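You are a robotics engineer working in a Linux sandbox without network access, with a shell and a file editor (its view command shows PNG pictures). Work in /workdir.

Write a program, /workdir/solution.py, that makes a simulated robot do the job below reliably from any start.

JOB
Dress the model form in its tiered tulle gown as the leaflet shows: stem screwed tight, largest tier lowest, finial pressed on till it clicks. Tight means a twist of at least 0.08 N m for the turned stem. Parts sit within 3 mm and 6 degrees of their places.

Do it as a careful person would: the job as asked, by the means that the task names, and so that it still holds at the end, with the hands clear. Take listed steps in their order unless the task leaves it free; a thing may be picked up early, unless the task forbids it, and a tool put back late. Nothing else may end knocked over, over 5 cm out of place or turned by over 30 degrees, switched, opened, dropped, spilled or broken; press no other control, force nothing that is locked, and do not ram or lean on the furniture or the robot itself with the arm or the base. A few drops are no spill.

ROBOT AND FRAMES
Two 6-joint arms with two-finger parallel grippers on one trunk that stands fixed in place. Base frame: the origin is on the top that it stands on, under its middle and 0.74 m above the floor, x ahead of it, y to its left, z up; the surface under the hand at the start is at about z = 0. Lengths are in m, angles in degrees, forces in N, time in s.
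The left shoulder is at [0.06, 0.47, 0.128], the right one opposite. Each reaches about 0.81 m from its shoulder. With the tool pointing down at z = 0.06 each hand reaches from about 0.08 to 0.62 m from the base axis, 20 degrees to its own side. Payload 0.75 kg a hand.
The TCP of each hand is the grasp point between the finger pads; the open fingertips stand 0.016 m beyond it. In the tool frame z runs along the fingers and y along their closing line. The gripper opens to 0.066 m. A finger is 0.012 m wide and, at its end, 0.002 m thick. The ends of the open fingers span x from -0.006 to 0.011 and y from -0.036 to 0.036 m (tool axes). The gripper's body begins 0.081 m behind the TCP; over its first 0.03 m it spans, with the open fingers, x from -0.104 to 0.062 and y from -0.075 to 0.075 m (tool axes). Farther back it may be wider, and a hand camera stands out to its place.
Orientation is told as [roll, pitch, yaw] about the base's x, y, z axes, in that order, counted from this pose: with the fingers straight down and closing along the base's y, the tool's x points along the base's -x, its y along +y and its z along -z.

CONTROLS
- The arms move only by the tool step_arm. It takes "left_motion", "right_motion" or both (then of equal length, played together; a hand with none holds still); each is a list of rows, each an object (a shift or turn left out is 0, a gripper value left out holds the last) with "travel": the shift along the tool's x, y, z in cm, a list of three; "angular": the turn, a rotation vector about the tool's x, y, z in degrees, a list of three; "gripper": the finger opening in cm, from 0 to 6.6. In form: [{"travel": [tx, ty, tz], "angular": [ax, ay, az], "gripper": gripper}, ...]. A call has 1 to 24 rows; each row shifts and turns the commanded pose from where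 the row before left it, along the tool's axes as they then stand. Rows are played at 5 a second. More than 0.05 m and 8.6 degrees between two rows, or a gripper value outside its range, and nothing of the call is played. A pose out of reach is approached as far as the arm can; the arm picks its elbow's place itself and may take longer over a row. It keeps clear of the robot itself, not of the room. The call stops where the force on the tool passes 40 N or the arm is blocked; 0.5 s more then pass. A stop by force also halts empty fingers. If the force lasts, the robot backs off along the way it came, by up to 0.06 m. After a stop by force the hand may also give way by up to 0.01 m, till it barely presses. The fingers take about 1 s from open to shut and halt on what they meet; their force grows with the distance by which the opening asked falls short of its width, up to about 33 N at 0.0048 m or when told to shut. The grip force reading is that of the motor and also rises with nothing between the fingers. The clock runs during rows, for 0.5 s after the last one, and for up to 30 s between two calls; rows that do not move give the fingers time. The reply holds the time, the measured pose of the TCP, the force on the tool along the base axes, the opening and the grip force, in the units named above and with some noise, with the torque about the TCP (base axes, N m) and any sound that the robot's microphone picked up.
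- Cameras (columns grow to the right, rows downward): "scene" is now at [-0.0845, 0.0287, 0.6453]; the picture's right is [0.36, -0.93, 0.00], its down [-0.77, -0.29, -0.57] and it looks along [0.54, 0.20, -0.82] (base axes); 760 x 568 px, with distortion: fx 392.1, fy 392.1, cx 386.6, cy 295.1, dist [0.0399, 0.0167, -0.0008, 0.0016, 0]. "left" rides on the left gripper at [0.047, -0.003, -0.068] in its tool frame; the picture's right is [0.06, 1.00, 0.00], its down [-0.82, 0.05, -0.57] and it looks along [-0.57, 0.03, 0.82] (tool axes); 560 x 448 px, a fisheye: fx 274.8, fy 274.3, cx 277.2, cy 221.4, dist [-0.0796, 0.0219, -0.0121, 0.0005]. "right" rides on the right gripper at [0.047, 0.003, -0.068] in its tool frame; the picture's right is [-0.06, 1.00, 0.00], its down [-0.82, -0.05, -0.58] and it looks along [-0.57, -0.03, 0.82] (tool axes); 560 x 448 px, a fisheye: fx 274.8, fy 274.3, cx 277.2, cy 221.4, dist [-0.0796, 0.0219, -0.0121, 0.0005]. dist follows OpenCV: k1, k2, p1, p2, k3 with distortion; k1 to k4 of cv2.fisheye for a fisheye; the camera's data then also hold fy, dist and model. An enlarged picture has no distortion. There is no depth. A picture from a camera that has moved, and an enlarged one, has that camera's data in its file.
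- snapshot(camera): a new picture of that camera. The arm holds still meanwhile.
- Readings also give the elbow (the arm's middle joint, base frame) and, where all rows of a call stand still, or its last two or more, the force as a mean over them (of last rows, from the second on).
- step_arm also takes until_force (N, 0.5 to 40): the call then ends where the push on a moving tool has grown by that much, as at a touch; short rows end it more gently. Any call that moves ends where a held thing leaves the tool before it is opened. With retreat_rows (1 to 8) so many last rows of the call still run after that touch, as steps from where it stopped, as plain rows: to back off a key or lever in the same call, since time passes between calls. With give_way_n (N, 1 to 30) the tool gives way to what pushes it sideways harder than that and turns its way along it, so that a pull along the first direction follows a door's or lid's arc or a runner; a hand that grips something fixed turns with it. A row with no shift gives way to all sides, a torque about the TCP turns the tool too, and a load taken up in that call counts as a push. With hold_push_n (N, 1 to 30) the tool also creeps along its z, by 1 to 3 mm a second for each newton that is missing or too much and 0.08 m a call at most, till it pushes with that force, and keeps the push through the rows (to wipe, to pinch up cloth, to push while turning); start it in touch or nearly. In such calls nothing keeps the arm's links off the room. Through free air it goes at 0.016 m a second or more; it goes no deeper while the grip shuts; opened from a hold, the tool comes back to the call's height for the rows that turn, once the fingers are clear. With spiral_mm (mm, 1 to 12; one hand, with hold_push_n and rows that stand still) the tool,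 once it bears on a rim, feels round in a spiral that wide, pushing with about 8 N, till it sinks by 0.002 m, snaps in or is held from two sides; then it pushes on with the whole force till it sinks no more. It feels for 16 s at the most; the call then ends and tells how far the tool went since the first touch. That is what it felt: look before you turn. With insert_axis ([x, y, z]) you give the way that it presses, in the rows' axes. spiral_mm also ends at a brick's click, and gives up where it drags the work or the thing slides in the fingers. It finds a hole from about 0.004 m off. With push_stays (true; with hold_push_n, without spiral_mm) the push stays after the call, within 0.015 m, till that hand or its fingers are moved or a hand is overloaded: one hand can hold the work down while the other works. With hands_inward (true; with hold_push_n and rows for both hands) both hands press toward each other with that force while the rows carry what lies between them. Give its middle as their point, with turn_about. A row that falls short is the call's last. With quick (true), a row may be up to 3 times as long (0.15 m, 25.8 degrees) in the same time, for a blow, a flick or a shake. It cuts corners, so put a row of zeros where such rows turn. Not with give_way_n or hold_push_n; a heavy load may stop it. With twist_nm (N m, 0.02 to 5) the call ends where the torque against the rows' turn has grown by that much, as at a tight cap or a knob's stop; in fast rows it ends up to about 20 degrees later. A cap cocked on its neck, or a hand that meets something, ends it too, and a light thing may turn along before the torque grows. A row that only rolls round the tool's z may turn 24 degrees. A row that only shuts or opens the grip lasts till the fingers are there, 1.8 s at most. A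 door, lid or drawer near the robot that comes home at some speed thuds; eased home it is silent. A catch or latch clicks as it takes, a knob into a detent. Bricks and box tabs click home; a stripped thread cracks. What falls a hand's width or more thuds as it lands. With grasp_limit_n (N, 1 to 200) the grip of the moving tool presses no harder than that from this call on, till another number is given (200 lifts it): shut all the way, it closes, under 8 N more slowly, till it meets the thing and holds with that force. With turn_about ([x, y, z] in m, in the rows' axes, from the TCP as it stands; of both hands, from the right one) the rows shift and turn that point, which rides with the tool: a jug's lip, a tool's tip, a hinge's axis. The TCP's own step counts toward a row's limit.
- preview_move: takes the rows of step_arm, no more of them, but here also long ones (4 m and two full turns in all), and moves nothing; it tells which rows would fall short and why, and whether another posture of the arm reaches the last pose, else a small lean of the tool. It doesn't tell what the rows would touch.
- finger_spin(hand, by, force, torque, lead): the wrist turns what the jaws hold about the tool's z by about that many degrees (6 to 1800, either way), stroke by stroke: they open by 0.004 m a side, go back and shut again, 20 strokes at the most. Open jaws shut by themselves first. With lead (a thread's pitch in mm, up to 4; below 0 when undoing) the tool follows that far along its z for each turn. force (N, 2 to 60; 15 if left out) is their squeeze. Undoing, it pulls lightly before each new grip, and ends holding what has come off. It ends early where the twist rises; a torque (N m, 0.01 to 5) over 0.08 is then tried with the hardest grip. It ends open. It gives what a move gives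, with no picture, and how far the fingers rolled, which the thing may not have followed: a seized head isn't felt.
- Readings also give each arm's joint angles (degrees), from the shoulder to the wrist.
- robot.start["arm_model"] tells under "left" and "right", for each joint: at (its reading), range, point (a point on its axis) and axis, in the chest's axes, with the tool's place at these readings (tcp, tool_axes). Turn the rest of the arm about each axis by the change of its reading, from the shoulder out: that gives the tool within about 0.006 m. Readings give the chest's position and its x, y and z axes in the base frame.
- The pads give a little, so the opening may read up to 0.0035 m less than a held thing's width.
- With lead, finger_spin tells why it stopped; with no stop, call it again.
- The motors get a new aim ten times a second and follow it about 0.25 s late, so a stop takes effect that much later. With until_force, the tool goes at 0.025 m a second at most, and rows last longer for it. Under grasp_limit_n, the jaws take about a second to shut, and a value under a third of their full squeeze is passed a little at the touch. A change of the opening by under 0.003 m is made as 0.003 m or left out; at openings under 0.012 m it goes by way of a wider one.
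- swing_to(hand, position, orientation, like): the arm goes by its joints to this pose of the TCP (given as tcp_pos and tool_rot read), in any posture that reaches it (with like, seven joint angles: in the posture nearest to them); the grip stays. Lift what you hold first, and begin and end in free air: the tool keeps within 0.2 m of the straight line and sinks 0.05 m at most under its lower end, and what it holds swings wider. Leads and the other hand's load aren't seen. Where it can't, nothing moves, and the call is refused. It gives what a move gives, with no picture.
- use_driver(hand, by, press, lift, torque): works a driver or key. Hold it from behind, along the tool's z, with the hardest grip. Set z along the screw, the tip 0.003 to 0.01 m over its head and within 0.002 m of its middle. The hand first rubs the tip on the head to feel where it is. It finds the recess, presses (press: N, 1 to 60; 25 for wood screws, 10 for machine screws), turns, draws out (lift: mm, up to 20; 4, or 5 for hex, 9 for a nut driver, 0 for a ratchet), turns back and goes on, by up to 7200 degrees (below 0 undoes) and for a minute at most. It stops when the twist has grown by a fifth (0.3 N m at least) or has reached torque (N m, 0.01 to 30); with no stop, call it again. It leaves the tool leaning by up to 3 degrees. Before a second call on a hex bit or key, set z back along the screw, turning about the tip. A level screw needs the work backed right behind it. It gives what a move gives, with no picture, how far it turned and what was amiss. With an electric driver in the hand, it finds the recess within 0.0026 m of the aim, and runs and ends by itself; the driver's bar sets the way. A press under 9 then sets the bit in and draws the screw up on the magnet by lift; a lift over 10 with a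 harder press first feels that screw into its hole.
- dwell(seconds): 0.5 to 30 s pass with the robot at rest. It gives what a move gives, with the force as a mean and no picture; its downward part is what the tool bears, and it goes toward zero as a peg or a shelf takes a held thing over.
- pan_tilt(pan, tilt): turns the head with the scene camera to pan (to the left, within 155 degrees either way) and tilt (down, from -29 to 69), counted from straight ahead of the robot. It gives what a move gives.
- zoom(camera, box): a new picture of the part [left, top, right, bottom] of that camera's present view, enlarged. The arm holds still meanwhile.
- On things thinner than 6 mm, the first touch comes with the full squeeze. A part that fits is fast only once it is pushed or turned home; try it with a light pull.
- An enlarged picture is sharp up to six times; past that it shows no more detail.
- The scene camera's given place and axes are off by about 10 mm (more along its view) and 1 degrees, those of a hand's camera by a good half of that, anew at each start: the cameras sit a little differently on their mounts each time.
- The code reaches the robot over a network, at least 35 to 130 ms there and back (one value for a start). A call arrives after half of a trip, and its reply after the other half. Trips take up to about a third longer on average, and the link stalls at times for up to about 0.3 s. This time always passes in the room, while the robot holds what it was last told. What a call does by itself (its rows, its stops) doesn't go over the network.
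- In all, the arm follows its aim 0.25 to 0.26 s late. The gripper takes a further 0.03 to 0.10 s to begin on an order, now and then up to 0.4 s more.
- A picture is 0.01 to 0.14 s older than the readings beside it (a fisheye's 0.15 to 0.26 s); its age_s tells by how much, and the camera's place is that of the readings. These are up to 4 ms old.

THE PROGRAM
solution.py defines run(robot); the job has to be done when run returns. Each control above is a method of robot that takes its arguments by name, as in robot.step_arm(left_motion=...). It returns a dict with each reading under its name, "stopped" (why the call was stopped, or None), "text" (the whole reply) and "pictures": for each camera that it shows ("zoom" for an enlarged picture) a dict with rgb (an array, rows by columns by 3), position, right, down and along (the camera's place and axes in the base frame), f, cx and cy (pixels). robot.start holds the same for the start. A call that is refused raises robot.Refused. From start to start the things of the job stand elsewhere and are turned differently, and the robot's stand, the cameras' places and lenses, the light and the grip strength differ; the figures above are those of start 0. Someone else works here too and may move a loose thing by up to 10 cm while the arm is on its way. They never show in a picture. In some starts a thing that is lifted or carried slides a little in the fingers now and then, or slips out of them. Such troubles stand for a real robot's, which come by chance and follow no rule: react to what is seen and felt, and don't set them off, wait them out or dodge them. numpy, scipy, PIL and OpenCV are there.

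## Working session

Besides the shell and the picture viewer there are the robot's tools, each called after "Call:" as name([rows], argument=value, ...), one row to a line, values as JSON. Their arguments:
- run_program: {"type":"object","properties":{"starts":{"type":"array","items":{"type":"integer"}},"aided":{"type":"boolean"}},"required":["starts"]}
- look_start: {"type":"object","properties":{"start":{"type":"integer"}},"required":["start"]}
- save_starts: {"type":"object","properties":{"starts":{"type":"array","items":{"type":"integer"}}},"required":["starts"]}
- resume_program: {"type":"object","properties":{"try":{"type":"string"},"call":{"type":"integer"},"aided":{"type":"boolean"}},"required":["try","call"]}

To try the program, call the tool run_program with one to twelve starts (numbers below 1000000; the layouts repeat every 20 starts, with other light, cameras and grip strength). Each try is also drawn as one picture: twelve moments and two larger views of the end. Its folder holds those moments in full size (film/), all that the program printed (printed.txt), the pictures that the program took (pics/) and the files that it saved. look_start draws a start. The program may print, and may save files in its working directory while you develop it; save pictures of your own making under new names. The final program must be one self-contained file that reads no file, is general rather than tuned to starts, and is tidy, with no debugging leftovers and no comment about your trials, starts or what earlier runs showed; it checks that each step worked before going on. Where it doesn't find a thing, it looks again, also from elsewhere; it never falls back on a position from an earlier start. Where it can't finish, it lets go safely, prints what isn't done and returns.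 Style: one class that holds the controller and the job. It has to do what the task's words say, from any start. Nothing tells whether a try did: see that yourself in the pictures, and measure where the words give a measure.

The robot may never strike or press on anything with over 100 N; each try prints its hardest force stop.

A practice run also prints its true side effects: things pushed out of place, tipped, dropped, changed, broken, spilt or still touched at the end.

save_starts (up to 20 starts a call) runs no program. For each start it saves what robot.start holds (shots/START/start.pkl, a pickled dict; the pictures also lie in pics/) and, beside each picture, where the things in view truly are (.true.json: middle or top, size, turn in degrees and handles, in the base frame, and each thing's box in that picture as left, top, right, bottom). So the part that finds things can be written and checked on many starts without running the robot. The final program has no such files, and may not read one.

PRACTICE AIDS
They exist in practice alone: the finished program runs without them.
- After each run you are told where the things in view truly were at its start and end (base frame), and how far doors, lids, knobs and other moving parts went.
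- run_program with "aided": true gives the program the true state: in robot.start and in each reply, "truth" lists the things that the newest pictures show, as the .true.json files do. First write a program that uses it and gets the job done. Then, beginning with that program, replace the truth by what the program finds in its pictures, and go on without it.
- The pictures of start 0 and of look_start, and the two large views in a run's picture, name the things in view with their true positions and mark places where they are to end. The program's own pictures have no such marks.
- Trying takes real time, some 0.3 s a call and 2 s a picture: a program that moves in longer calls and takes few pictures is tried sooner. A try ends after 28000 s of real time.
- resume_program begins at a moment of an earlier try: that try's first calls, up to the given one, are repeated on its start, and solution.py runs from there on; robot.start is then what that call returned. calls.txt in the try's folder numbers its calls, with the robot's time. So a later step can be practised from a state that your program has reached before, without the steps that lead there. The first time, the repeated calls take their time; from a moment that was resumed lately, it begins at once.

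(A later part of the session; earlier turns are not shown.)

```bash
cd /workdir; ls dev dev/src runs | head -100; wc -l dev/src/*; cat dev/src/a_head.py dev/src/b_geom.py
```

```text
dev:
__pycache__
dims.json
e1.py
e2.py
e3.py
e4.py
e5.py
e6.py
grid.py
items.pkl
kin.py
kin0.py
lib0.py
logmont.py
mont.py
res5.pkl
src
t1.py
t2.py
t3.py
t4.py
t5.py
t6.py
tab.py
vis.py

dev/src:
a_head.py
b_geom.py
c_vision.py
e_ctrl.py

runs:
002_start0
003_start0
004_start0
005_start0
006_start0
007_start0
007_start10
007_start14
008_start0
008_start3
009_start0
010_start20
010_start21
010_start22
010_start23
010_start24
010_start25
010_start26
010_start27
010_start28
010_start29
011_start30
011_start31
011_start32
011_start33
011_start34
011_start35
011_start36
011_start37
011_start38
011_start39
  114 dev/src/a_head.py
  112 dev/src/b_geom.py
  181 dev/src/c_vision.py
  314 dev/src/e_ctrl.py
  721 total
"""Dresses the model form in its tiered tulle gown.

The head camera finds the parts, the hand cameras measure them by fitting their outlines, and the
same measurements calibrate both arms. Lengths are in m and angles in radians, except in the table
of parts, which is in mm.
"""
from types import SimpleNamespace as Record

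import cv2
import numpy as np
from scipy.spatial import ConvexHull
from scipy.spatial.transform import Rotation

DEG = np.pi / 180
UP = np.array([0.0, 0.0, 1.0])

# ---------------------------------------------------------------------------------- the robot
SHOULDER = {'left': np.array([0.06, 0.47, 0.128]), 'right': np.array([0.06, -0.47, 0.128])}
UPPER_ARM = np.array([0.05955, 0.0, 0.3])
FOREARM = 0.3
HAND = 0.2
PINCH = 0.015  # the fingers taper, so they hold this far beyond the TCP
WIDE_OPEN = 0.066
TOOL_DOWN = np.diag([-1.0, 1.0, -1.0])
JOINT_LOW = np.array([-150, -95, 22, -165, 12, -168]) * DEG
JOINT_HIGH = np.array([150, 66, 174, 165, 122, 168]) * DEG
PARKED = {'left': np.array([8, -25, 105, 0, 100, 0]) * DEG,
          'right': np.array([-3, -20, 105, 0, 95, 0]) * DEG}
# Upright cylinders (x, y, radius, top) around the head's pole and the bases of the arms.
BODY = [(0.0, 0.0, 0.055, 0.8)] + [(x, y, radius, top) for x, y, _ in SHOULDER.values()
                                   for radius, top in ((0.11, 0.02), (0.075, 0.17))]
# How far off the robot may be. A hand: six joint zeros, then shift and turn of the arm's base
# and of the camera on its mount. The left base defines the frame that everything is kept in.
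DOUBT = {
    'left': np.r_[0, .3, .3, 4, 3, 3, 0, 0, .7, .2, .2, 0, 6, 6, 6, .4, .4, .4],
    'right': np.r_[2, .3, .3, 4, 3, 3, 10, 10, .7, .2, .2, 0, 6, 6, 6, .4, .4, .4],
    'scene': np.r_[np.zeros(12), 15, 15, 20, 1.5, 1.5, 1.5]}
DOUBT_UNITS = np.repeat([DEG, DEG, 0.001, DEG, 0.001, DEG], 3)


# ---------------------------------------------------------------------------------- the parts
def peg(z):
    return [(6, z, 'rs'), (6, z + 10, 'rs'), (4, z + 12, 'r'), (0, z + 12, '')]


def tier(label, radius, top):
    drop = top - 16
    return Record(
        label=label, pivot=top, view=(top - 2, 26), rings=[(16.33, top - 15.2)],
        profile=[(0, 0, ''), (radius, 0, ''), (15.92, drop, 's'), (15.92, top - 0.8, 'rs'),
                 (15.14, top, 'r')] + peg(top),
        hull=[(radius, 0.35 * drop), (0.87 * radius, 0.62 * drop), (0.66 * radius, 0.84 * drop),
              (0.42 * radius, drop), (16, top + 12)],
        grip=(top - 9, 32), rise=16, depth=12)


# profile: (radius, height, marks) from the bottom up; 'r' marks a rim that shows as an edge and
#   's' a side, up to the next row, that shows in silhouette.
# rings: thin bright lines. pivot: the height at which a part's position is told.
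# view: height and radius of the ball that a close look takes in.
# hull: (radius, top) of cylinders that enclose it. grip: height and width where it is held.
# rise: how far it lifts the pivot of the stack. depth: how far it slides onto the part below.
SHAPES = {
    'foot': Record(
        label='foot', pivot=16, view=(16, 62), rings=[(47.0, 15.7)],
        profile=[(0, 0, ''), (53.9, 0, 'rs'), (53.9, 10, 'rs'), (48.1, 16, ''), (3.5, 16, 'rs'),
                 (3.5, 31.8, 'rs'), (2.9, 32.4, 'r'), (0, 32.4, '')],
        hull=[(54, 16), (4, 33)], grip=(25, 7), rise=16, depth=0),
    'stem': Record(
        label='turned stem', pivot=40, view=(26, 33), rings=[],
        profile=[(0, 8, ''), (4.05, 8, ''), (4.05, 0, 'r'), (12.75, 0, 'rs'), (13.6, 1.1, 'rs'),
                 (13.6, 12.1, 'rs'), (11.9, 15.4, 'rs'), (13.6, 18, 'rs'), (13.6, 38.9, 'rs'),
                 (12.75, 40, 'r')] + peg(40),
        hull=[(14, 52)], grip=(28, 27), rise=40, depth=16),
    'cage': Record(
        label='hoop cage', pivot=64, view=(60, 26), rings=[],
        profile=[(0, 42, ''), (16.1, 42, 's'), (16.1, 63.2, 'rs'), (15.3, 64, 'r')] + peg(64),
        hull=[(56, 18), (48, 32), (34, 46), (16, 76)], grip=(55, 32), rise=22, depth=12),
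    'largest': tier('largest tier', 80, 100),
    'large': tier('large tier', 75, 80),
    'medium': tier('medium tier', 64, 67),
    'small': tier('small tier', 51, 53),
    'sash': Record(
        label='satin sash', pivot=16, view=(14, 26), rings=[(17.1, 0.9), (17.1, 14.7)],
        profile=[(0, 0, ''), (17.05, 0, 's'), (17.05, 15, 's'), (16.05, 16, 'r')] + peg(16),
        hull=[(17, 28)], grip=(8, 34), rise=16, depth=12),
    'bodice': Record(
        label='bodice', pivot=72, view=(66, 22), rings=[],
        profile=[(0, 52, ''), (12, 52, 's'), (12, 52.9, 'r'), (7.5, 52.9, 'rs'), (7.5, 71, 'rs'),
                 (6.25, 72.1, 'r'), (2.93, 72.1, 'rs'), (2.93, 79.05, 'rs'), (2, 80, 'r'),
                 (0, 80, '')],
        hull=[(26, 50), (8, 80)], grip=(60, 15), rise=72, depth=12),
    'ruff': Record(
        label='neck ruff', pivot=11, view=(7, 22), rings=[],
        profile=[(7.88, 0, 'rs'), (27, 0, ''), (12.05, 3.5, 'rs'), (12.05, 11, 'r'),
                 (7.88, 11, 'r'), (7.88, 0, '')],
        hull=[(29, 4), (12, 11)], grip=(6.5, 24), rise=-8, depth=19),
    'choker': Record(
        label='pearl choker', pivot=8, view=(4, 20), rings=[],
        profile=[(7.9, 0, 'rs'), (11.6, 0, ''), (11.6, 5, ''), (9.65, 8.1, 'r'), (7.9, 8.1, 'r'),
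                 (7.9, 0, '')],
        hull=[(12, 8)], grip=(3.5, 23), rise=8, depth=8),
    'finial': Record(
        label='finial', pivot=13, view=(13, 21), rings=[],
        profile=[(0, 8, ''), (3.17, 8, ''), (3.17, 0, 'r'), (10, 0, 'rs'), (10, 12.7, 'rs'),
                 (5.8, 15, 'rs'), (5, 16.9, 'rs'), (7.66, 21.1, 'rs'), (4.7, 26, 'r'), (0, 26, '')],
        hull=[(10, 26)], grip=(7, 20), rise=13, depth=8)}
ORDER = list(SHAPES)


class Setback(Exception):
    """A step did not work out."""


# ---------------------------------------------------------------------------------- geometry
def length(vectors):
    return np.linalg.norm(vectors, axis=-1)


def unit(vectors):
    return vectors / (length(vectors)[..., None] + 1e-12)


def spin(vectors):
    return Rotation.from_rotvec(vectors).as_matrix()


def euler(order, *angles):
    return Rotation.from_euler(order, np.stack(np.broadcast_arrays(*angles), -1)).as_matrix()


def apply(rotations, vectors):
    return np.einsum('...ij,...j->...i', rotations, vectors)


def undo(rotations, vectors):
    return np.einsum('...ji,...j->...i', rotations, vectors)


def angle_between(a, b):
    return np.arctan2(length(np.cross(a, b)), np.sum(a * b, -1))


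def align(a, b):
    """The least rotation that turns direction a into b."""
    return spin(unit(np.cross(a, b)) * angle_between(a, b)[..., None])


def tool_axes(heading, lean):
    """Fingers down with the camera facing along heading, then leant to point that way."""
    return euler('ZY', heading, -np.asarray(lean)) @ TOOL_DOWN


def arm_chain(joints):
    """TCP, tool axes, wrist and elbow, told from the shoulder."""
    turn, lift, bend, twist, pitch, roll = np.moveaxis(joints, -1, 0)
    elbow = euler('ZY', turn, lift) @ UPPER_ARM
    forearm = euler('ZY', turn, lift + bend)
    wrist = elbow + FOREARM * forearm[..., 2]
    axes = forearm @ euler('ZYZ', twist, pitch, roll)
    return wrist + HAND * axes[..., 2], axes, wrist, elbow


def arm_joints(tcp, axes):
    """The inverse of arm_chain. Out of reach, the arm is stretched toward the pose."""
    wrist = tcp - HAND * axes[..., 2]
    upper, span = length(UPPER_ARM), length(wrist)
    kink = np.arctan2(UPPER_ARM[0], UPPER_ARM[2])
    at_shoulder = np.clip((upper ** 2 + span ** 2 - FOREARM ** 2) / (2 * upper * span), -1, 1)
    at_elbow = np.clip((upper ** 2 + FOREARM ** 2 - span ** 2) / (2 * upper * FOREARM), -1, 1)
    turn = np.arctan2(wrist[..., 1], wrist[..., 0])
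    lift = np.arctan2(length(wrist[..., :2]), wrist[..., 2]) - np.arccos(at_shoulder) - kink
    bend = np.pi - np.arccos(at_elbow) + kink
    rest = np.swapaxes(euler('ZY', turn, lift + bend), -1, -2) @ axes
    return np.stack([turn, lift, bend, np.arctan2(rest[..., 1, 2], rest[..., 0, 2]),
                     np.arccos(np.clip(rest[..., 2, 2], -1, 1)),
                     np.arctan2(rest[..., 2, 1], -rest[..., 2, 0])], -1)


def joint_room(joints):
    """The least angle by which a joint stays within its range; below 0 if one doesn't."""
    room = np.minimum(joints - JOINT_LOW, JOINT_HIGH - joints).min(-1)
    # With the long side of the gripper toward the forearm, the wrist folds less far.
    folded = np.where(abs(joints[..., 5]) > 90 * DEG, 110 * DEG - joints[..., 4], np.inf)
    return np.minimum(room, folded)


def hand_points(opening):
    """Points on the fingers, the camera and the body of a gripper, in tool axes."""
    points = [(x, side * (opening / 2 + y), z) for side in (-1, 1)
              for z, half, thick in ((0.016, 0.005, 0.003), (-0.005, 0.01, 0.012),
                                     (-0.03, 0.014, 0.022), (-0.055, 0.018, 0.03))
              for x in (-half, half) for y in (0, thick)]
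    points += [(x, y, -0.066) for x in (0.035, 0.056) for y in (-0.015, 0.015)]
    points += [(x, y, z) for x in np.linspace(-0.104, 0.062, 7)
               for y in np.linspace(-0.075, 0.075, 6) for z in (-0.081, -0.125)
               if z > -0.1 or abs(y) > 0.07 or not -0.1 < x < 0.06]
    points += [(x, y, -0.17) for x in (-0.04, 0.04) for y in (-0.04, 0.04)]
    return np.array(points)


def hull_points(shape, base, axis):
    """Points around a part."""
    round_about = np.arange(10) * np.pi / 5
    levels = [(shape.hull[0][0], 0)] + shape.hull
    points = [(r * np.cos(a), r * np.sin(a), z) for r, z in levels for a in round_about]
    return base + np.array(points) @ align(UP, axis).T / 1000


def hull_cylinders(shape, base, axis):
    """Upright cylinders (x, y, radius, top) that enclose a part."""
    if axis[2] > 0.95:
        return [(base[0], base[1], r / 1000, base[2] + z / 1000) for r, z in shape.hull]
    levels = [(shape.hull[0][0], 0)] + shape.hull
    balls = [(base + axis * z / 1000, r / 1000) for r, z in levels]
    return [(middle[0], middle[1], r, middle[2] + r) for middle, r in balls]


def gap(points, cylinders):
    """The distance of each point from the nearest cylinder; below 0 inside one."""
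    x, y, radius, top = np.array(cylinders, 'f4').T
    points = points.astype('f4')[..., None]
    beside = np.hypot(points[..., 0, :] - x, points[..., 1, :] - y) - radius
    return np.maximum(beside, points[..., 2, :] - top).min(-1)
```

```bash
cd /workdir; cat dev/src/c_vision.py dev/src/e_ctrl.py
```

```text
# ---------------------------------------------------------------------------------- outlines
def camera_axes(picture):
    return np.array([picture['right'], picture['down'], picture['along']]).T


def lens_pixel(picture, point):
    """Where a point, given in the camera's axes, lies in a picture that isn't enlarged."""
    k = picture['dist']
    off = length(point[:2]) + 1e-9
    if picture['model'] == 'fisheye':
        t = np.arctan2(off, point[2])
        radius = t * (1 + k[0] * t ** 2 + k[1] * t ** 4 + k[2] * t ** 6 + k[3] * t ** 8)
    else:
        t = off / max(point[2], 1e-3)
        radius = t * (1 + k[0] * t ** 2 + k[1] * t ** 4)
    return point[:2] / off * radius * picture['f'] + [picture['cx'], picture['cy']]


def pixels(view, points):
    return points[..., :2] / points[..., 2:] * view.f + view.centre


def visible(shape, points, eye):
    """Which points of a turned part no band of its profile hides from the eye (part's axes)."""
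    r, z = np.array([row[:2] for row in shape.profile], float).T
    rise = np.where(abs(np.diff(z)) < 1e-3, 1e-3, np.diff(z))
    slope = np.diff(r) / rise
    ray = unit(eye - points)
    radius, growth = r[:-1] + slope * (points[:, 2:] - z[:-1]), slope * ray[:, 2:]
    a = np.sum(ray[:, :2] ** 2, 1, keepdims=True) - growth ** 2
    b = np.sum(points[:, :2] * ray[:, :2], 1, keepdims=True) - radius * growth
    c = np.sum(points[:, :2] ** 2, 1, keepdims=True) - radius ** 2
    square = b * b - a * c
    hidden = np.zeros(len(points), bool)
    for sign in (1, -1):
        far = (sign * np.sqrt(np.maximum(square, 0)) - b) / np.where(abs(a) < 1e-12, 1e-12, a)
        share = (points[:, 2:] + far * ray[:, 2:] - z[:-1]) / rise
        hidden |= ((square > 0) & (far > 0.4) & (share >= 0) & (share <= 1)).any(1)
    return ~hidden


def outline(shape, eye, step):
    """Rows (point, tangent, is a ring) along the lines that a part shows, in its own axes (mm)."""
    lines = []
    circles = [(r, z, 0) for r, z, marks in shape.profile if 'r' in marks]
    for r, z, ring in circles + [(r, z, 1) for r, z in shape.rings]:
        count = int(np.clip(2 * np.pi * r / step, 12, 90))
        a = (np.arange(count) + 0.5) * 2 * np.pi / count
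        lines.append(np.broadcast_arrays(r * np.cos(a), r * np.sin(a), z,
                                         -np.sin(a), np.cos(a), 0, ring))
    for (r1, z1, marks), (r2, z2, _) in zip(shape.profile, shape.profile[1:]):
        if 's' not in marks or z1 == z2:
            continue
        cos = (r1 + (r2 - r1) / (z2 - z1) * (eye[2] - z1)) / eye[0]
        if abs(cos) < 1:
            count = max(1, int(np.hypot(r2 - r1, z2 - z1) / step))
            share = (np.arange(count) + 0.5) / count
            r, z = r1 + (r2 - r1) * share, z1 + (z2 - z1) * share
            for sin in np.sqrt(1 - cos ** 2) * np.array([1, -1]):
                lines.append(np.broadcast_arrays(r * cos, r * sin, z, (r2 - r1) * cos,
                                                 (r2 - r1) * sin, z2 - z1, 0))
    rows = np.hstack(lines).T
    return rows[visible(shape, rows[:, :3], eye)]


def trace(view, shape, pivot, axis, spacing):
    """The outline in a view: points (camera's axes), pixels, normals and which are rings."""
    base = pivot - axis * shape.pivot / 1000
    across = unit(base @ axis * axis - base + 1e-9)
    axes = np.c_[across, np.cross(axis, across), axis]
    rows = outline(shape, -base @ axes * 1000, max(spacing * pivot[2] * 1000 / view.f, 0.6))
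    points = base + rows[:, :3] @ axes.T / 1000
    at = pixels(view, points)
    along = unit(pixels(view, points + unit(rows[:, 3:6]) @ axes.T * 1e-5) - at)
    keep = (at > 3).all(1) & (at < view.size - 4).all(1) & (points[:, 2] > 0.01)
    return points[keep], at[keep], (along[:, ::-1] * [1, -1])[keep], rows[keep, 6] > 0


def edges_across(view, at, normals, rings, reach, blur, line_width):
    """Offsets along each normal at which an edge (or a bright line) lies, and their strengths."""
    if blur not in view.blurred:
        view.blurred[blur] = cv2.GaussianBlur(view.tone, (0, 0), blur)
    step = blur / 1.5
    k, count = max(1, round(line_width / step)), int(reach / step)
    offsets = np.arange(-count - k, count + k + 1) * step
    tone = 0
    for aside in (-2, 0, 2):
        start = at + aside * normals[:, ::-1] * [-1, 1]
        spots = (start[:, None] + offsets[:, None] * normals[:, None]).astype('f4')
        tone = tone + cv2.remap(view.blurred[blur], spots, None, cv2.INTER_LINEAR,
                                borderMode=cv2.BORDER_REPLICATE) / 3
    end = len(offsets) - k
    edge = length(tone[:, k + 1:end + 1] - tone[:, k - 1:end - 1]) * 1.875
    grey = tone.mean(2)
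    left, right = grey[:, k:-k] - grey[:, :-2 * k], grey[:, k:-k] - grey[:, 2 * k:]
    line = np.where(np.minimum(left, right) > 0, 0.85 * (left + right), 0)
    strength = np.where(rings[:, None], line, edge)
    a, b, c = strength[:, :-2], strength[:, 1:-1], strength[:, 2:]
    peak = (b > a) & (b >= c) & (b > 0.035)
    exact = offsets[k + 1:-k - 1] + step * 0.5 * (a - c) / np.minimum(a - 2 * b + c, -1e-9)
    return np.where(peak, exact, 0), np.where(peak, b / (b + 0.15), 0)


def slide_outline(view, shape, pivot, axes, reach, scales=(1,)):
    """Slides outlines over a view; gives (score, pivot, axis) of the best places, best first."""
    shrink = min(1, pivot[2] / view.f / 0.0005)
    small = cv2.resize(view.tone, None, fx=shrink, fy=shrink, interpolation=cv2.INTER_AREA)
    small = cv2.GaussianBlur(small, (0, 0), 0.8)
    dx, dy = cv2.Sobel(small, cv2.CV_32F, 1, 0) / 8, cv2.Sobel(small, cv2.CV_32F, 0, 1) / 8
    xx, yy, xy = (dx * dx).sum(2), (dy * dy).sum(2), (dx * dy).sum(2)
    field = cv2.GaussianBlur(np.dstack([xx - yy, 2 * xy]) / (xx + yy + 4e-4)[..., None], (0, 0), 1)
    n = int(reach / pivot[2] * view.f * shrink) + 1
    field = np.pad(field, ((n, n + 1), (n, n + 1), (0, 0)))
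    found = []
    for axis in axes:
        for scale in scales:
            _, at, normals, _ = trace(view, shape, pivot * scale, axis, 2 / shrink)
            if len(at) < 10:
                continue
            nx, ny = normals.T.astype('f4')
            cells = np.round((at + 0.5) * shrink - 0.5).astype(int)
            score = sum(field[y:y + 2 * n + 1, x:x + 2 * n + 1] @ weight for (x, y), weight
                        in zip(cells, np.c_[nx * nx - ny * ny, 2 * nx * ny])) / len(at)
            for _ in range(2):
                y, x = np.unravel_index(score.argmax(), score.shape)
                shift = np.array([x - n, y - n, 0]) / shrink * pivot[2] / view.f
                found.append((score[y, x], (pivot + shift) * scale, axis))
                score[max(0, y - 4):y + 5, max(0, x - 4):x + 5] = -1
    return sorted(found, key=lambda place: -place[0])


def fit_outline(view, shape, pivot, axis, tilt_doubt):
    """Draws an outline onto the edges near it. Gives its pose in the camera's axes, how well the
    edges back it (power) and how firmly they fix it (information), or None."""
    first_pivot, first_axis = pivot, axis
    prior = np.repeat([0.01, tilt_doubt], 3) ** -2.0
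    mm = view.f / pivot[2] / 1000
    widths = [mm * 0.7 ** k for k in range(12) if mm * 0.7 ** k > 0.7] + [0.7, 0.7]
    for width in widths:
        points, at, normals, rings = trace(view, shape, pivot, axis, 6)
        if len(points) < 12:
            return None
        offsets, strengths = edges_across(view, at, normals, rings, 3 * width + 2,
                                          1 + (width > 4.5), max(0.7 * mm, 2))
        pull = np.c_[normals, -np.sum(normals * points[:, :2], 1) / points[:, 2]]
        pull *= view.f / points[:, 2:]
        slopes = np.c_[pull, np.cross(points - pivot, pull)]
        back = np.r_[first_pivot - pivot, np.cross(axis, first_axis)]
        step = np.zeros(6)
        for _ in range(3):
            votes = strengths * np.exp(-0.5 * ((offsets - (slopes @ step)[:, None]) / width) ** 2)
            total = votes.sum(1)
            weighted = slopes.T * total / (total + 0.1) / max(width, 1) ** 2 / 4
            information = weighted @ slopes
            aims = (votes * offsets).sum(1) / (total + 1e-9)
            step = np.linalg.solve(information + np.diag(prior), weighted @ aims + prior * back)
        pivot, axis = pivot + step[:3], spin(step[3:]) @ axis
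    near = abs(offsets - (slopes @ step)[:, None]) < max(1, 0.12 * mm)
    return Record(pivot=pivot, axis=axis, power=(strengths * near).max(1).mean(),
                  information=information)


def best_fit(view, shape, pivot, axes, reach, tilt_doubt):
    """Seeks a part within reach of a place, with its axis near one of axes (camera's axes)."""
    scales = (0.92, 1, 1.08) if reach > 0.012 and len(axes) == 1 else (1,)
    places = slide_outline(view, shape, pivot, axes, reach, scales)[:3 + len(axes) // 8]
    fits = [fit_outline(view, shape, at, axis, tilt_doubt) for _, at, axis in places]
    return max(filter(None, fits), key=lambda fit: fit.power, default=None)


def fit_weights(fit):
    """Two directions across the fitted axis, and the matrix that turns a miss of the pivot and
    a tilt about these directions into standard deviations."""
    across = align(UP, fit.axis)[:, :2]
    pick = np.block([[np.eye(3), np.zeros((3, 3))], [np.zeros((2, 3)), across.T]])
    spread = pick @ np.linalg.inv(fit.information + np.eye(6)) @ pick.T
    spread += np.diag([3e-4, 3e-4, 3e-4, 0.005, 0.005]) ** 2
    spread[:3, :3] += np.outer(fit.pivot, fit.pivot) * 0.004 ** 2
    return across, np.linalg.cholesky(np.linalg.inv(spread)).T


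class Dresser:
    """The controller of both arms and the job that it does."""

    def __init__(self, robot):
        self.robot = robot
        self.arms = {side: Record(side=side, sag=np.zeros(6), load=None, grip=WIDE_OPEN)
                     for side in SHOULDER}
        self.read(robot.start)
        self.lenses = {camera: robot.start['pictures'][camera] for camera in DOUBT}
        for side, arm in self.arms.items():
            arm.aim = arm.joints
            tcp, axes, _, _ = arm_chain(arm.joints)
            arm.camera_place = undo(axes, self.lenses[side]['position'] - SHOULDER[side] - tcp)
            arm.camera_axes = axes.T @ camera_axes(self.lenses[side])
        self.errors = {camera: np.zeros(18) for camera in DOUBT}
        self.sightings, self.marks = [], []
        self.parts = {name: Record(name=name, shape=shape, pivot=None, axis=UP, mark=None,
                                   fit=None, fitted=False) for name, shape in SHAPES.items()}

    # ------------------------------------------------------------------------------ readings
    def read(self, reply):
        for side, arm in self.arms.items():
            axes = euler('xyz', *np.radians(reply[side + '_tool_rot'])) @ TOOL_DOWN
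            arm.joints = arm_joints(reply[side + '_tcp_pos'] - SHOULDER[side], axes)
            arm.width = reply[side + '_grip_width']
        return reply

    def tool_pose(self, side, joints=None, errors=None):
        """Where a tool truly is at these readings."""
        joints = self.arms[side].joints if joints is None else joints
        errors = self.errors[side] if errors is None else errors
        tcp, axes, _, _ = arm_chain(joints + errors[:6])
        tilt = spin(errors[9:12])
        return SHOULDER[side] + errors[6:9] + apply(tilt, tcp), tilt @ axes

    def joints_for(self, side, tcp, axes):
        """The readings at which a tool truly has this pose."""
        errors = self.errors[side]
        tilt = spin(errors[9:12])
        return arm_joints(undo(tilt, tcp - SHOULDER[side] - errors[6:9]), tilt.T @ axes) - errors[:6]

    def camera_reading(self, camera, picture):
        """Six numbers that tell where the robot takes a camera to be."""
        place, axes = np.array(picture['position']), camera_axes(picture)
        if camera == 'scene':
            return np.r_[place, Rotation.from_matrix(axes).as_rotvec()]
        arm = self.arms[camera]
        tool = axes @ arm.camera_axes.T
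        return arm_joints(place - tool @ arm.camera_place - SHOULDER[camera], tool)

    def camera_pose(self, camera, reading=None, errors=None):
        """Where a camera truly is at a reading, or now."""
        errors = self.errors[camera] if errors is None else errors
        if camera == 'scene':
            if reading is None:
                reading = self.camera_reading(camera, self.lenses[camera])
            place, axes = reading[..., :3], spin(reading[..., 3:])
        else:
            arm = self.arms[camera]
            tcp, tool = self.tool_pose(camera, reading, errors)
            place, axes = tcp + tool @ arm.camera_place, tool @ arm.camera_axes
        return place + axes @ errors[12:15], axes @ spin(errors[15:])

    # ------------------------------------------------------------------------------ calibration
    def misfit(self, camera, seen, errors, marks):
        """By how many standard deviations a camera's sightings miss their upright landmarks."""
        place, axes = self.camera_pose(camera, seen.reading, errors)
        miss = undo(axes, marks - place) - seen.pivot
        tilt = undo(seen.across, np.cross(seen.axis, axes[:, 2]))
        return apply(seen.weights, np.c_[miss, tilt])

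    def calibrate(self):
        """Finds the robot's errors and the landmarks' places that best explain all sightings."""
        first_mark = 18 * len(DOUBT)
        doubt = np.concatenate([DOUBT[camera] * DOUBT_UNITS + 1e-7 for camera in DOUBT]
                               + [[1, 1, mark.doubt] for mark in self.marks])
        state = np.concatenate(list(self.errors.values()) + [mark.place for mark in self.marks])
        expected = np.r_[np.zeros(first_mark), state[first_mark:]]
        expected[first_mark + 2::3] = [mark.height for mark in self.marks]
        groups = []
        for index, camera in enumerate(DOUBT):
            fits = [fit for fit in self.sightings if fit.camera == camera]
            if fits:
                keys = ('reading', 'pivot', 'axis', 'across', 'weights', 'mark')
                seen = Record(**{key: np.array([vars(fit)[key] for fit in fits]) for key in keys})
                own = np.tile(18 * index + np.arange(18), (len(fits), 1))
                groups.append((camera, seen, np.c_[own, first_mark + 3 * seen.mark[:, None] + [0, 1, 2]]))
        for tolerance in (1e5, 1e3, 100, 15, 15):
            normal, pull = np.diag(doubt ** -2.0), (expected - state) / doubt ** 2
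            for camera, seen, columns in groups:
                nudged = state[columns] + np.vstack([np.zeros(21), 1e-6 * np.eye(21)])[:, None]
                misses = np.array([self.misfit(camera, seen, x[0, :18], x[:, 18:]) for x in nudged])
                slopes = np.moveaxis(misses[1:] - misses[0], 0, 1) / 1e-6
                trust = 1 / (1 + np.sum(misses[0] ** 2, 1) / tolerance)
                for at, slope, miss, weight in zip(columns, slopes, misses[0], trust):
                    normal[np.ix_(at, at)] += weight * slope @ slope.T
                    pull[at] -= weight * slope @ miss
            state = state + np.linalg.solve(normal, pull)
        self.errors = dict(zip(DOUBT, state[:first_mark].reshape(-1, 18)))
        for mark, place in zip(self.marks, state[first_mark:].reshape(-1, 3)):
            mark.place = place
        for part in self.parts.values():
            if part.mark is not None:
                part.pivot, part.axis = self.marks[part.mark].place, UP
            elif part.fit is not None:
                part.pivot, part.axis = self.resting_pose(part.shape, part.fit)

    def seen_pose(self, fit):
        """The pivot and axis of a fitted outline in the base frame."""
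        place, axes = self.camera_pose(fit.camera, fit.reading)
        return place + axes @ fit.pivot, axes @ fit.axis

    def resting_pose(self, shape, fit):
        """The same for a part that rests on the table, which tells its distance better."""
        place, _ = self.camera_pose(fit.camera, fit.reading)
        pivot, axis = self.seen_pose(fit)
        if fit.camera != 'scene':
            return pivot, axis
        lowest = hull_points(shape, pivot - axis * shape.pivot / 1000, axis)[:, 2].min()
        return pivot + (pivot - place) * lowest / (place[2] - pivot[2]), axis

    def note(self, part, fit, height=None):
        """Takes over where a part was seen. An upright one also serves as a landmark."""
        pivot, axis = self.seen_pose(fit)
        part.fit = fit
        if axis[2] < np.cos(15 * DEG):
            part.mark = None
        else:
            if part.mark is None:
                part.mark = len(self.marks)
                self.marks.append(Record(
                    place=pivot, height=part.shape.pivot / 1000 if height is None else height,
                    doubt=0.0002 if height is None else 0.0005))
            fit.mark = part.mark
            fit.across, fit.weights = fit_weights(fit)
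            self.sightings.append(fit)
        self.calibrate()

    # ------------------------------------------------------------------------------ looking
    def view(self, camera, point, radius):
        """An enlarged picture of a ball, or None if that camera doesn't see it."""
        place, axes = self.camera_pose(camera)
        lens, local = self.lenses[camera], undo(axes, point - place)
        size = np.array(lens['rgb'].shape[1::-1])
        middle = lens_pixel(lens, local)
        if local[2] < 0.03 or (middle < 15).any() or (middle > size - 15).any():
            return None
        across = align(UP, unit(local))[:, :2].T * radius
        half = np.max([abs(lens_pixel(lens, local + way) - middle) for way in across], 0)
        half = size * np.clip((half / size).max(), 1 / 12, 0.49)
        middle = np.clip(middle, half, size - half)
        box = np.r_[middle - half, middle + half].astype(int).tolist()
        picture = self.robot.zoom(camera=camera, box=box)['pictures']['zoom']
        rgb = picture['rgb']
        return Record(camera=camera, reading=self.camera_reading(camera, picture), rgb=rgb,
                      f=picture['f'], centre=np.array([picture['cx'], picture['cy']]),
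                      size=np.array(rgb.shape[1::-1]), tone=np.log(rgb.astype('f4') + 25), blurred={})

    def fit_in(self, view, shape, pivot, axes, reach, tilt_doubt):
        """Seeks a part in a view, near a pose given in the base frame."""
        place, rotation = self.camera_pose(view.camera, view.reading)
        middle = pivot + axes[0] * (shape.view[0] - shape.pivot) / 1000
        centred = Record(**{**vars(shape), 'pivot': shape.view[0]})
        fit = best_fit(view, centred, undo(rotation, middle - place), undo(rotation, np.array(axes)),
                       reach, tilt_doubt)
        if fit:
            fit.camera, fit.reading = view.camera, view.reading
        return fit

    def sight(self, camera, shape, pivot, axis, reach=0.008, tilt_doubt=0.05):
        """Measures a part that should be near a pose. None if it isn't there."""
        for search in [reach] + [0.005] * (reach > 0.015):
            view = self.view(camera, pivot, shape.view / 1000 + search)
            if view is None:
                return None
            place, axes = self.camera_pose(camera, view.reading)
            fit = best_fit(view, shape, undo(axes, pivot - place), [undo(axes, axis)], search, tilt_doubt)
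            if fit is None or fit.power < 0.3:
                return None
            fit.camera, fit.reading = camera, view.reading
            pivot, axis = self.seen_pose(fit)
        return fit if fit.power > 0.35 else None

    # ------------------------------------------------------------------------------ room
    def obstacles(self, parts=None):
        """Cylinders around the robot's body and the parts that stand about."""
        held = [arm.load.part for arm in self.arms.values() if arm.load]
        cylinders = list(BODY)
        for part in self.parts.values() if parts is None else parts:
            if part.pivot is not None and part not in held:
                base = part.pivot - part.axis * part.shape.pivot / 1000
                cylinders += hull_cylinders(part.shape, base, part.axis)
        return cylinders

    def clearance(self, side, joints, points, cylinders):
        """For each posture, how near the arm and these points (tool axes) come to anything."""
        tcp, axes = self.tool_pose(side, joints)
        _, _, wrist, elbow = arm_chain(joints)
        hand = tcp[:, None] + np.einsum('nij,pj->npi', axes, points)
        links = [elbow * share for share in (0.5, 0.75)]
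        links += [elbow + (wrist - elbow) * share for share in np.linspace(0, 1, 7)]
        links = SHOULDER[side] + np.stack(links, 1)
        return np.minimum(gap(hand, cylinders).min(1), gap(links, cylinders).min(1) - 0.04), hand[..., 2].min(1)

    # ------------------------------------------------------------------------------ moving
    def play(self, arm, path, grip=None, rest=0, pace=1.0, **options):
        """Commands a path of joint angles. Gives the last reply; a stop raises a Setback."""
        aims = [arm.aim]
        for goal in path:
            fine = np.linspace(aims[-1], goal, 12)
            tcp, axes, _, _ = arm_chain(fine)
            turns = Rotation.from_matrix(np.swapaxes(axes[:-1], 1, 2) @ axes[1:]).magnitude()
            count = 11 * max(length(np.diff(tcp, axis=0)).max() / 0.035, turns.max() / (8 * DEG))
            aims += list(np.linspace(aims[-1], goal, int(count / pace) + 2)[1:])
        aims += [aims[-1]] * rest
        tcp, axes, _, _ = arm_chain(np.array(aims))
        turns = Rotation.from_matrix(np.swapaxes(axes[:-1], 1, 2) @ axes[1:]).as_rotvec(degrees=True)
        rows = [{'travel': (100 * shift).tolist(), 'angular': turn.round(9).tolist()}
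                for shift, turn in zip(undo(axes[:-1], np.diff(tcp, axis=0)), turns)]
        if grip is not None:
            arm.grip, rows[0]['gripper'] = grip, 100 * grip
        for first in range(0, len(rows), 24):
            motion = {arm.side + '_motion': rows[first:first + 24]}
            reply = self.read(self.robot.step_arm(**motion, **options))
            if reply['stopped'] or 'out of reach' in reply['text']:
                arm.aim = arm.joints
                raise Setback(f"the {arm.side} arm was stopped: {reply['stopped'] or 'out of reach'}")
        arm.aim = aims[-1]
        return reply

    @staticmethod
    def friction(joints):
        """By how much each joint trails its command when it moves back and when it moves on."""
        tcp, _, wrist, elbow = arm_chain(joints)
        outward = np.array([np.cos(joints[0]), np.sin(joints[0]), 0])
        load = (0.68 * elbow + 0.65 * wrist + 0.32 * tcp) @ outward
        return (np.array([-0.18, -0.1 - 3.2 * load, -0.35, -0.15, -0.22, -0.18]) * DEG,
                np.array([0.18, 0.45, 0.35, 0.15, 0.22, 0.18]) * DEG)

    def follow(self, arm, path, **options):
        """Moves along a path of joint angles, commanding as far ahead as friction asks for."""
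        lag, before, aims = arm.aim - arm.joints - arm.sag, arm.joints, []
        for last, goal in zip([before] + list(path), path):
            lag = np.clip(lag + 15 * (goal - last), *self.friction(goal))
            aims.append(goal + arm.sag + lag)
        reply = self.play(arm, aims, **options)
        back, on = self.friction(arm.joints)
        way = path[-1] - (path[-2] if len(path) > 1 else before)
        moved = (abs(arm.joints - before) > 0.15 * DEG) & (abs(way) > 0.1 * DEG)
        lag = arm.aim - arm.joints
        arm.sag = np.where(moved, lag - np.where(way > 0, on, back),
                           np.clip(arm.sag, lag - on, lag - back))
        return reply

    def line(self, arm, tcp, axes):
        """Joint angles along the straight way to a pose."""
        start, start_axes = self.tool_pose(arm.side)
        share = np.linspace(0, 1, int(length(tcp - start) / 0.02) + 2)[1:, None]
        turn = Rotation.from_matrix(axes @ start_axes.T).as_rotvec()
        path = self.joints_for(arm.side, start + share * (tcp - start), spin(share * turn) @ start_axes)
        if joint_room(path).min() < -4 * DEG:
            raise Setback(f'the {arm.side} arm does not reach')
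        return path

    def settle(self, arm, tcp, axes, within=0.0006, point=np.zeros(3), tries=7):
        """Brings the tool to a pose, till a point of it (tool axes) is that near to its place."""
        for _ in range(tries):
            now, now_axes = self.tool_pose(arm.side)
            if length((now + now_axes @ point - tcp - axes @ point) * [1, 1, 0.7]) < within:
                break
            self.follow(arm, self.line(arm, tcp, axes), rest=1)

    def rise(self, side, joints, level):
        """Joint angles straight up to a level; where the arm runs out, up from the shoulder."""
        tcp, axes = self.tool_pose(side, joints)
        path, straight = [joints], True
        for height in np.arange(0.02, level - tcp[2] + 0.015, 0.02):
            goal = self.joints_for(side, tcp + height * UP, axes)
            straight = straight and joint_room(goal) > -2 * DEG
            path.append(goal if straight else path[-1] - [0, 0.045, 0, 0, 0, 0])

    def travel(self, arm, goal, **options):
        """Goes to a posture: up as far as needed, across, and down."""
        points = hand_points(max(arm.width, options.get('grip', 0)))
        if arm.load:
            shape = arm.load.part.shape
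            base = arm.load.pivot - arm.load.axis * shape.pivot / 1000
            points = np.vstack([points, hull_points(shape, base, arm.load.axis)])
        cylinders, best = self.obstacles(), None
        for level in np.arange(0.04, 0.47, 0.03):
            up, down = self.rise(arm.side, arm.joints, level), self.rise(arm.side, goal, level)
            count = int(abs(down[-1] - up[-1])[:3].max() / (3 * DEG)) + 5
            across = np.linspace(up[-1], down[-1], count)
            gaps = [np.minimum(*self.clearance(arm.side, leg, points, cylinders))
                    for leg in (up, across, down)]
            score = min(gaps[1].min(), *(leg.min() + max(0.03 - leg[0], 0) for leg in gaps[::2]))
            if best is None or score > best[0] + 0.002:
                best = score, [*up[1:], *down[::-1]]
            if score > 0.025:
                break
        if best[0] < 0.005:
            raise Setback(f'the {arm.side} arm finds no free way')
        self.follow(arm, best[1], rest=2, **options)

    def park(self, arm):
        if abs(arm.joints - PARKED[arm.side]).max() > 4 * DEG:
            self.travel(arm, PARKED[arm.side])

    def use(self, side):
        """Clears the way for one arm."""
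        self.park(self.arms['right' if side == 'left' else 'left'])
        return self.arms[side]
```

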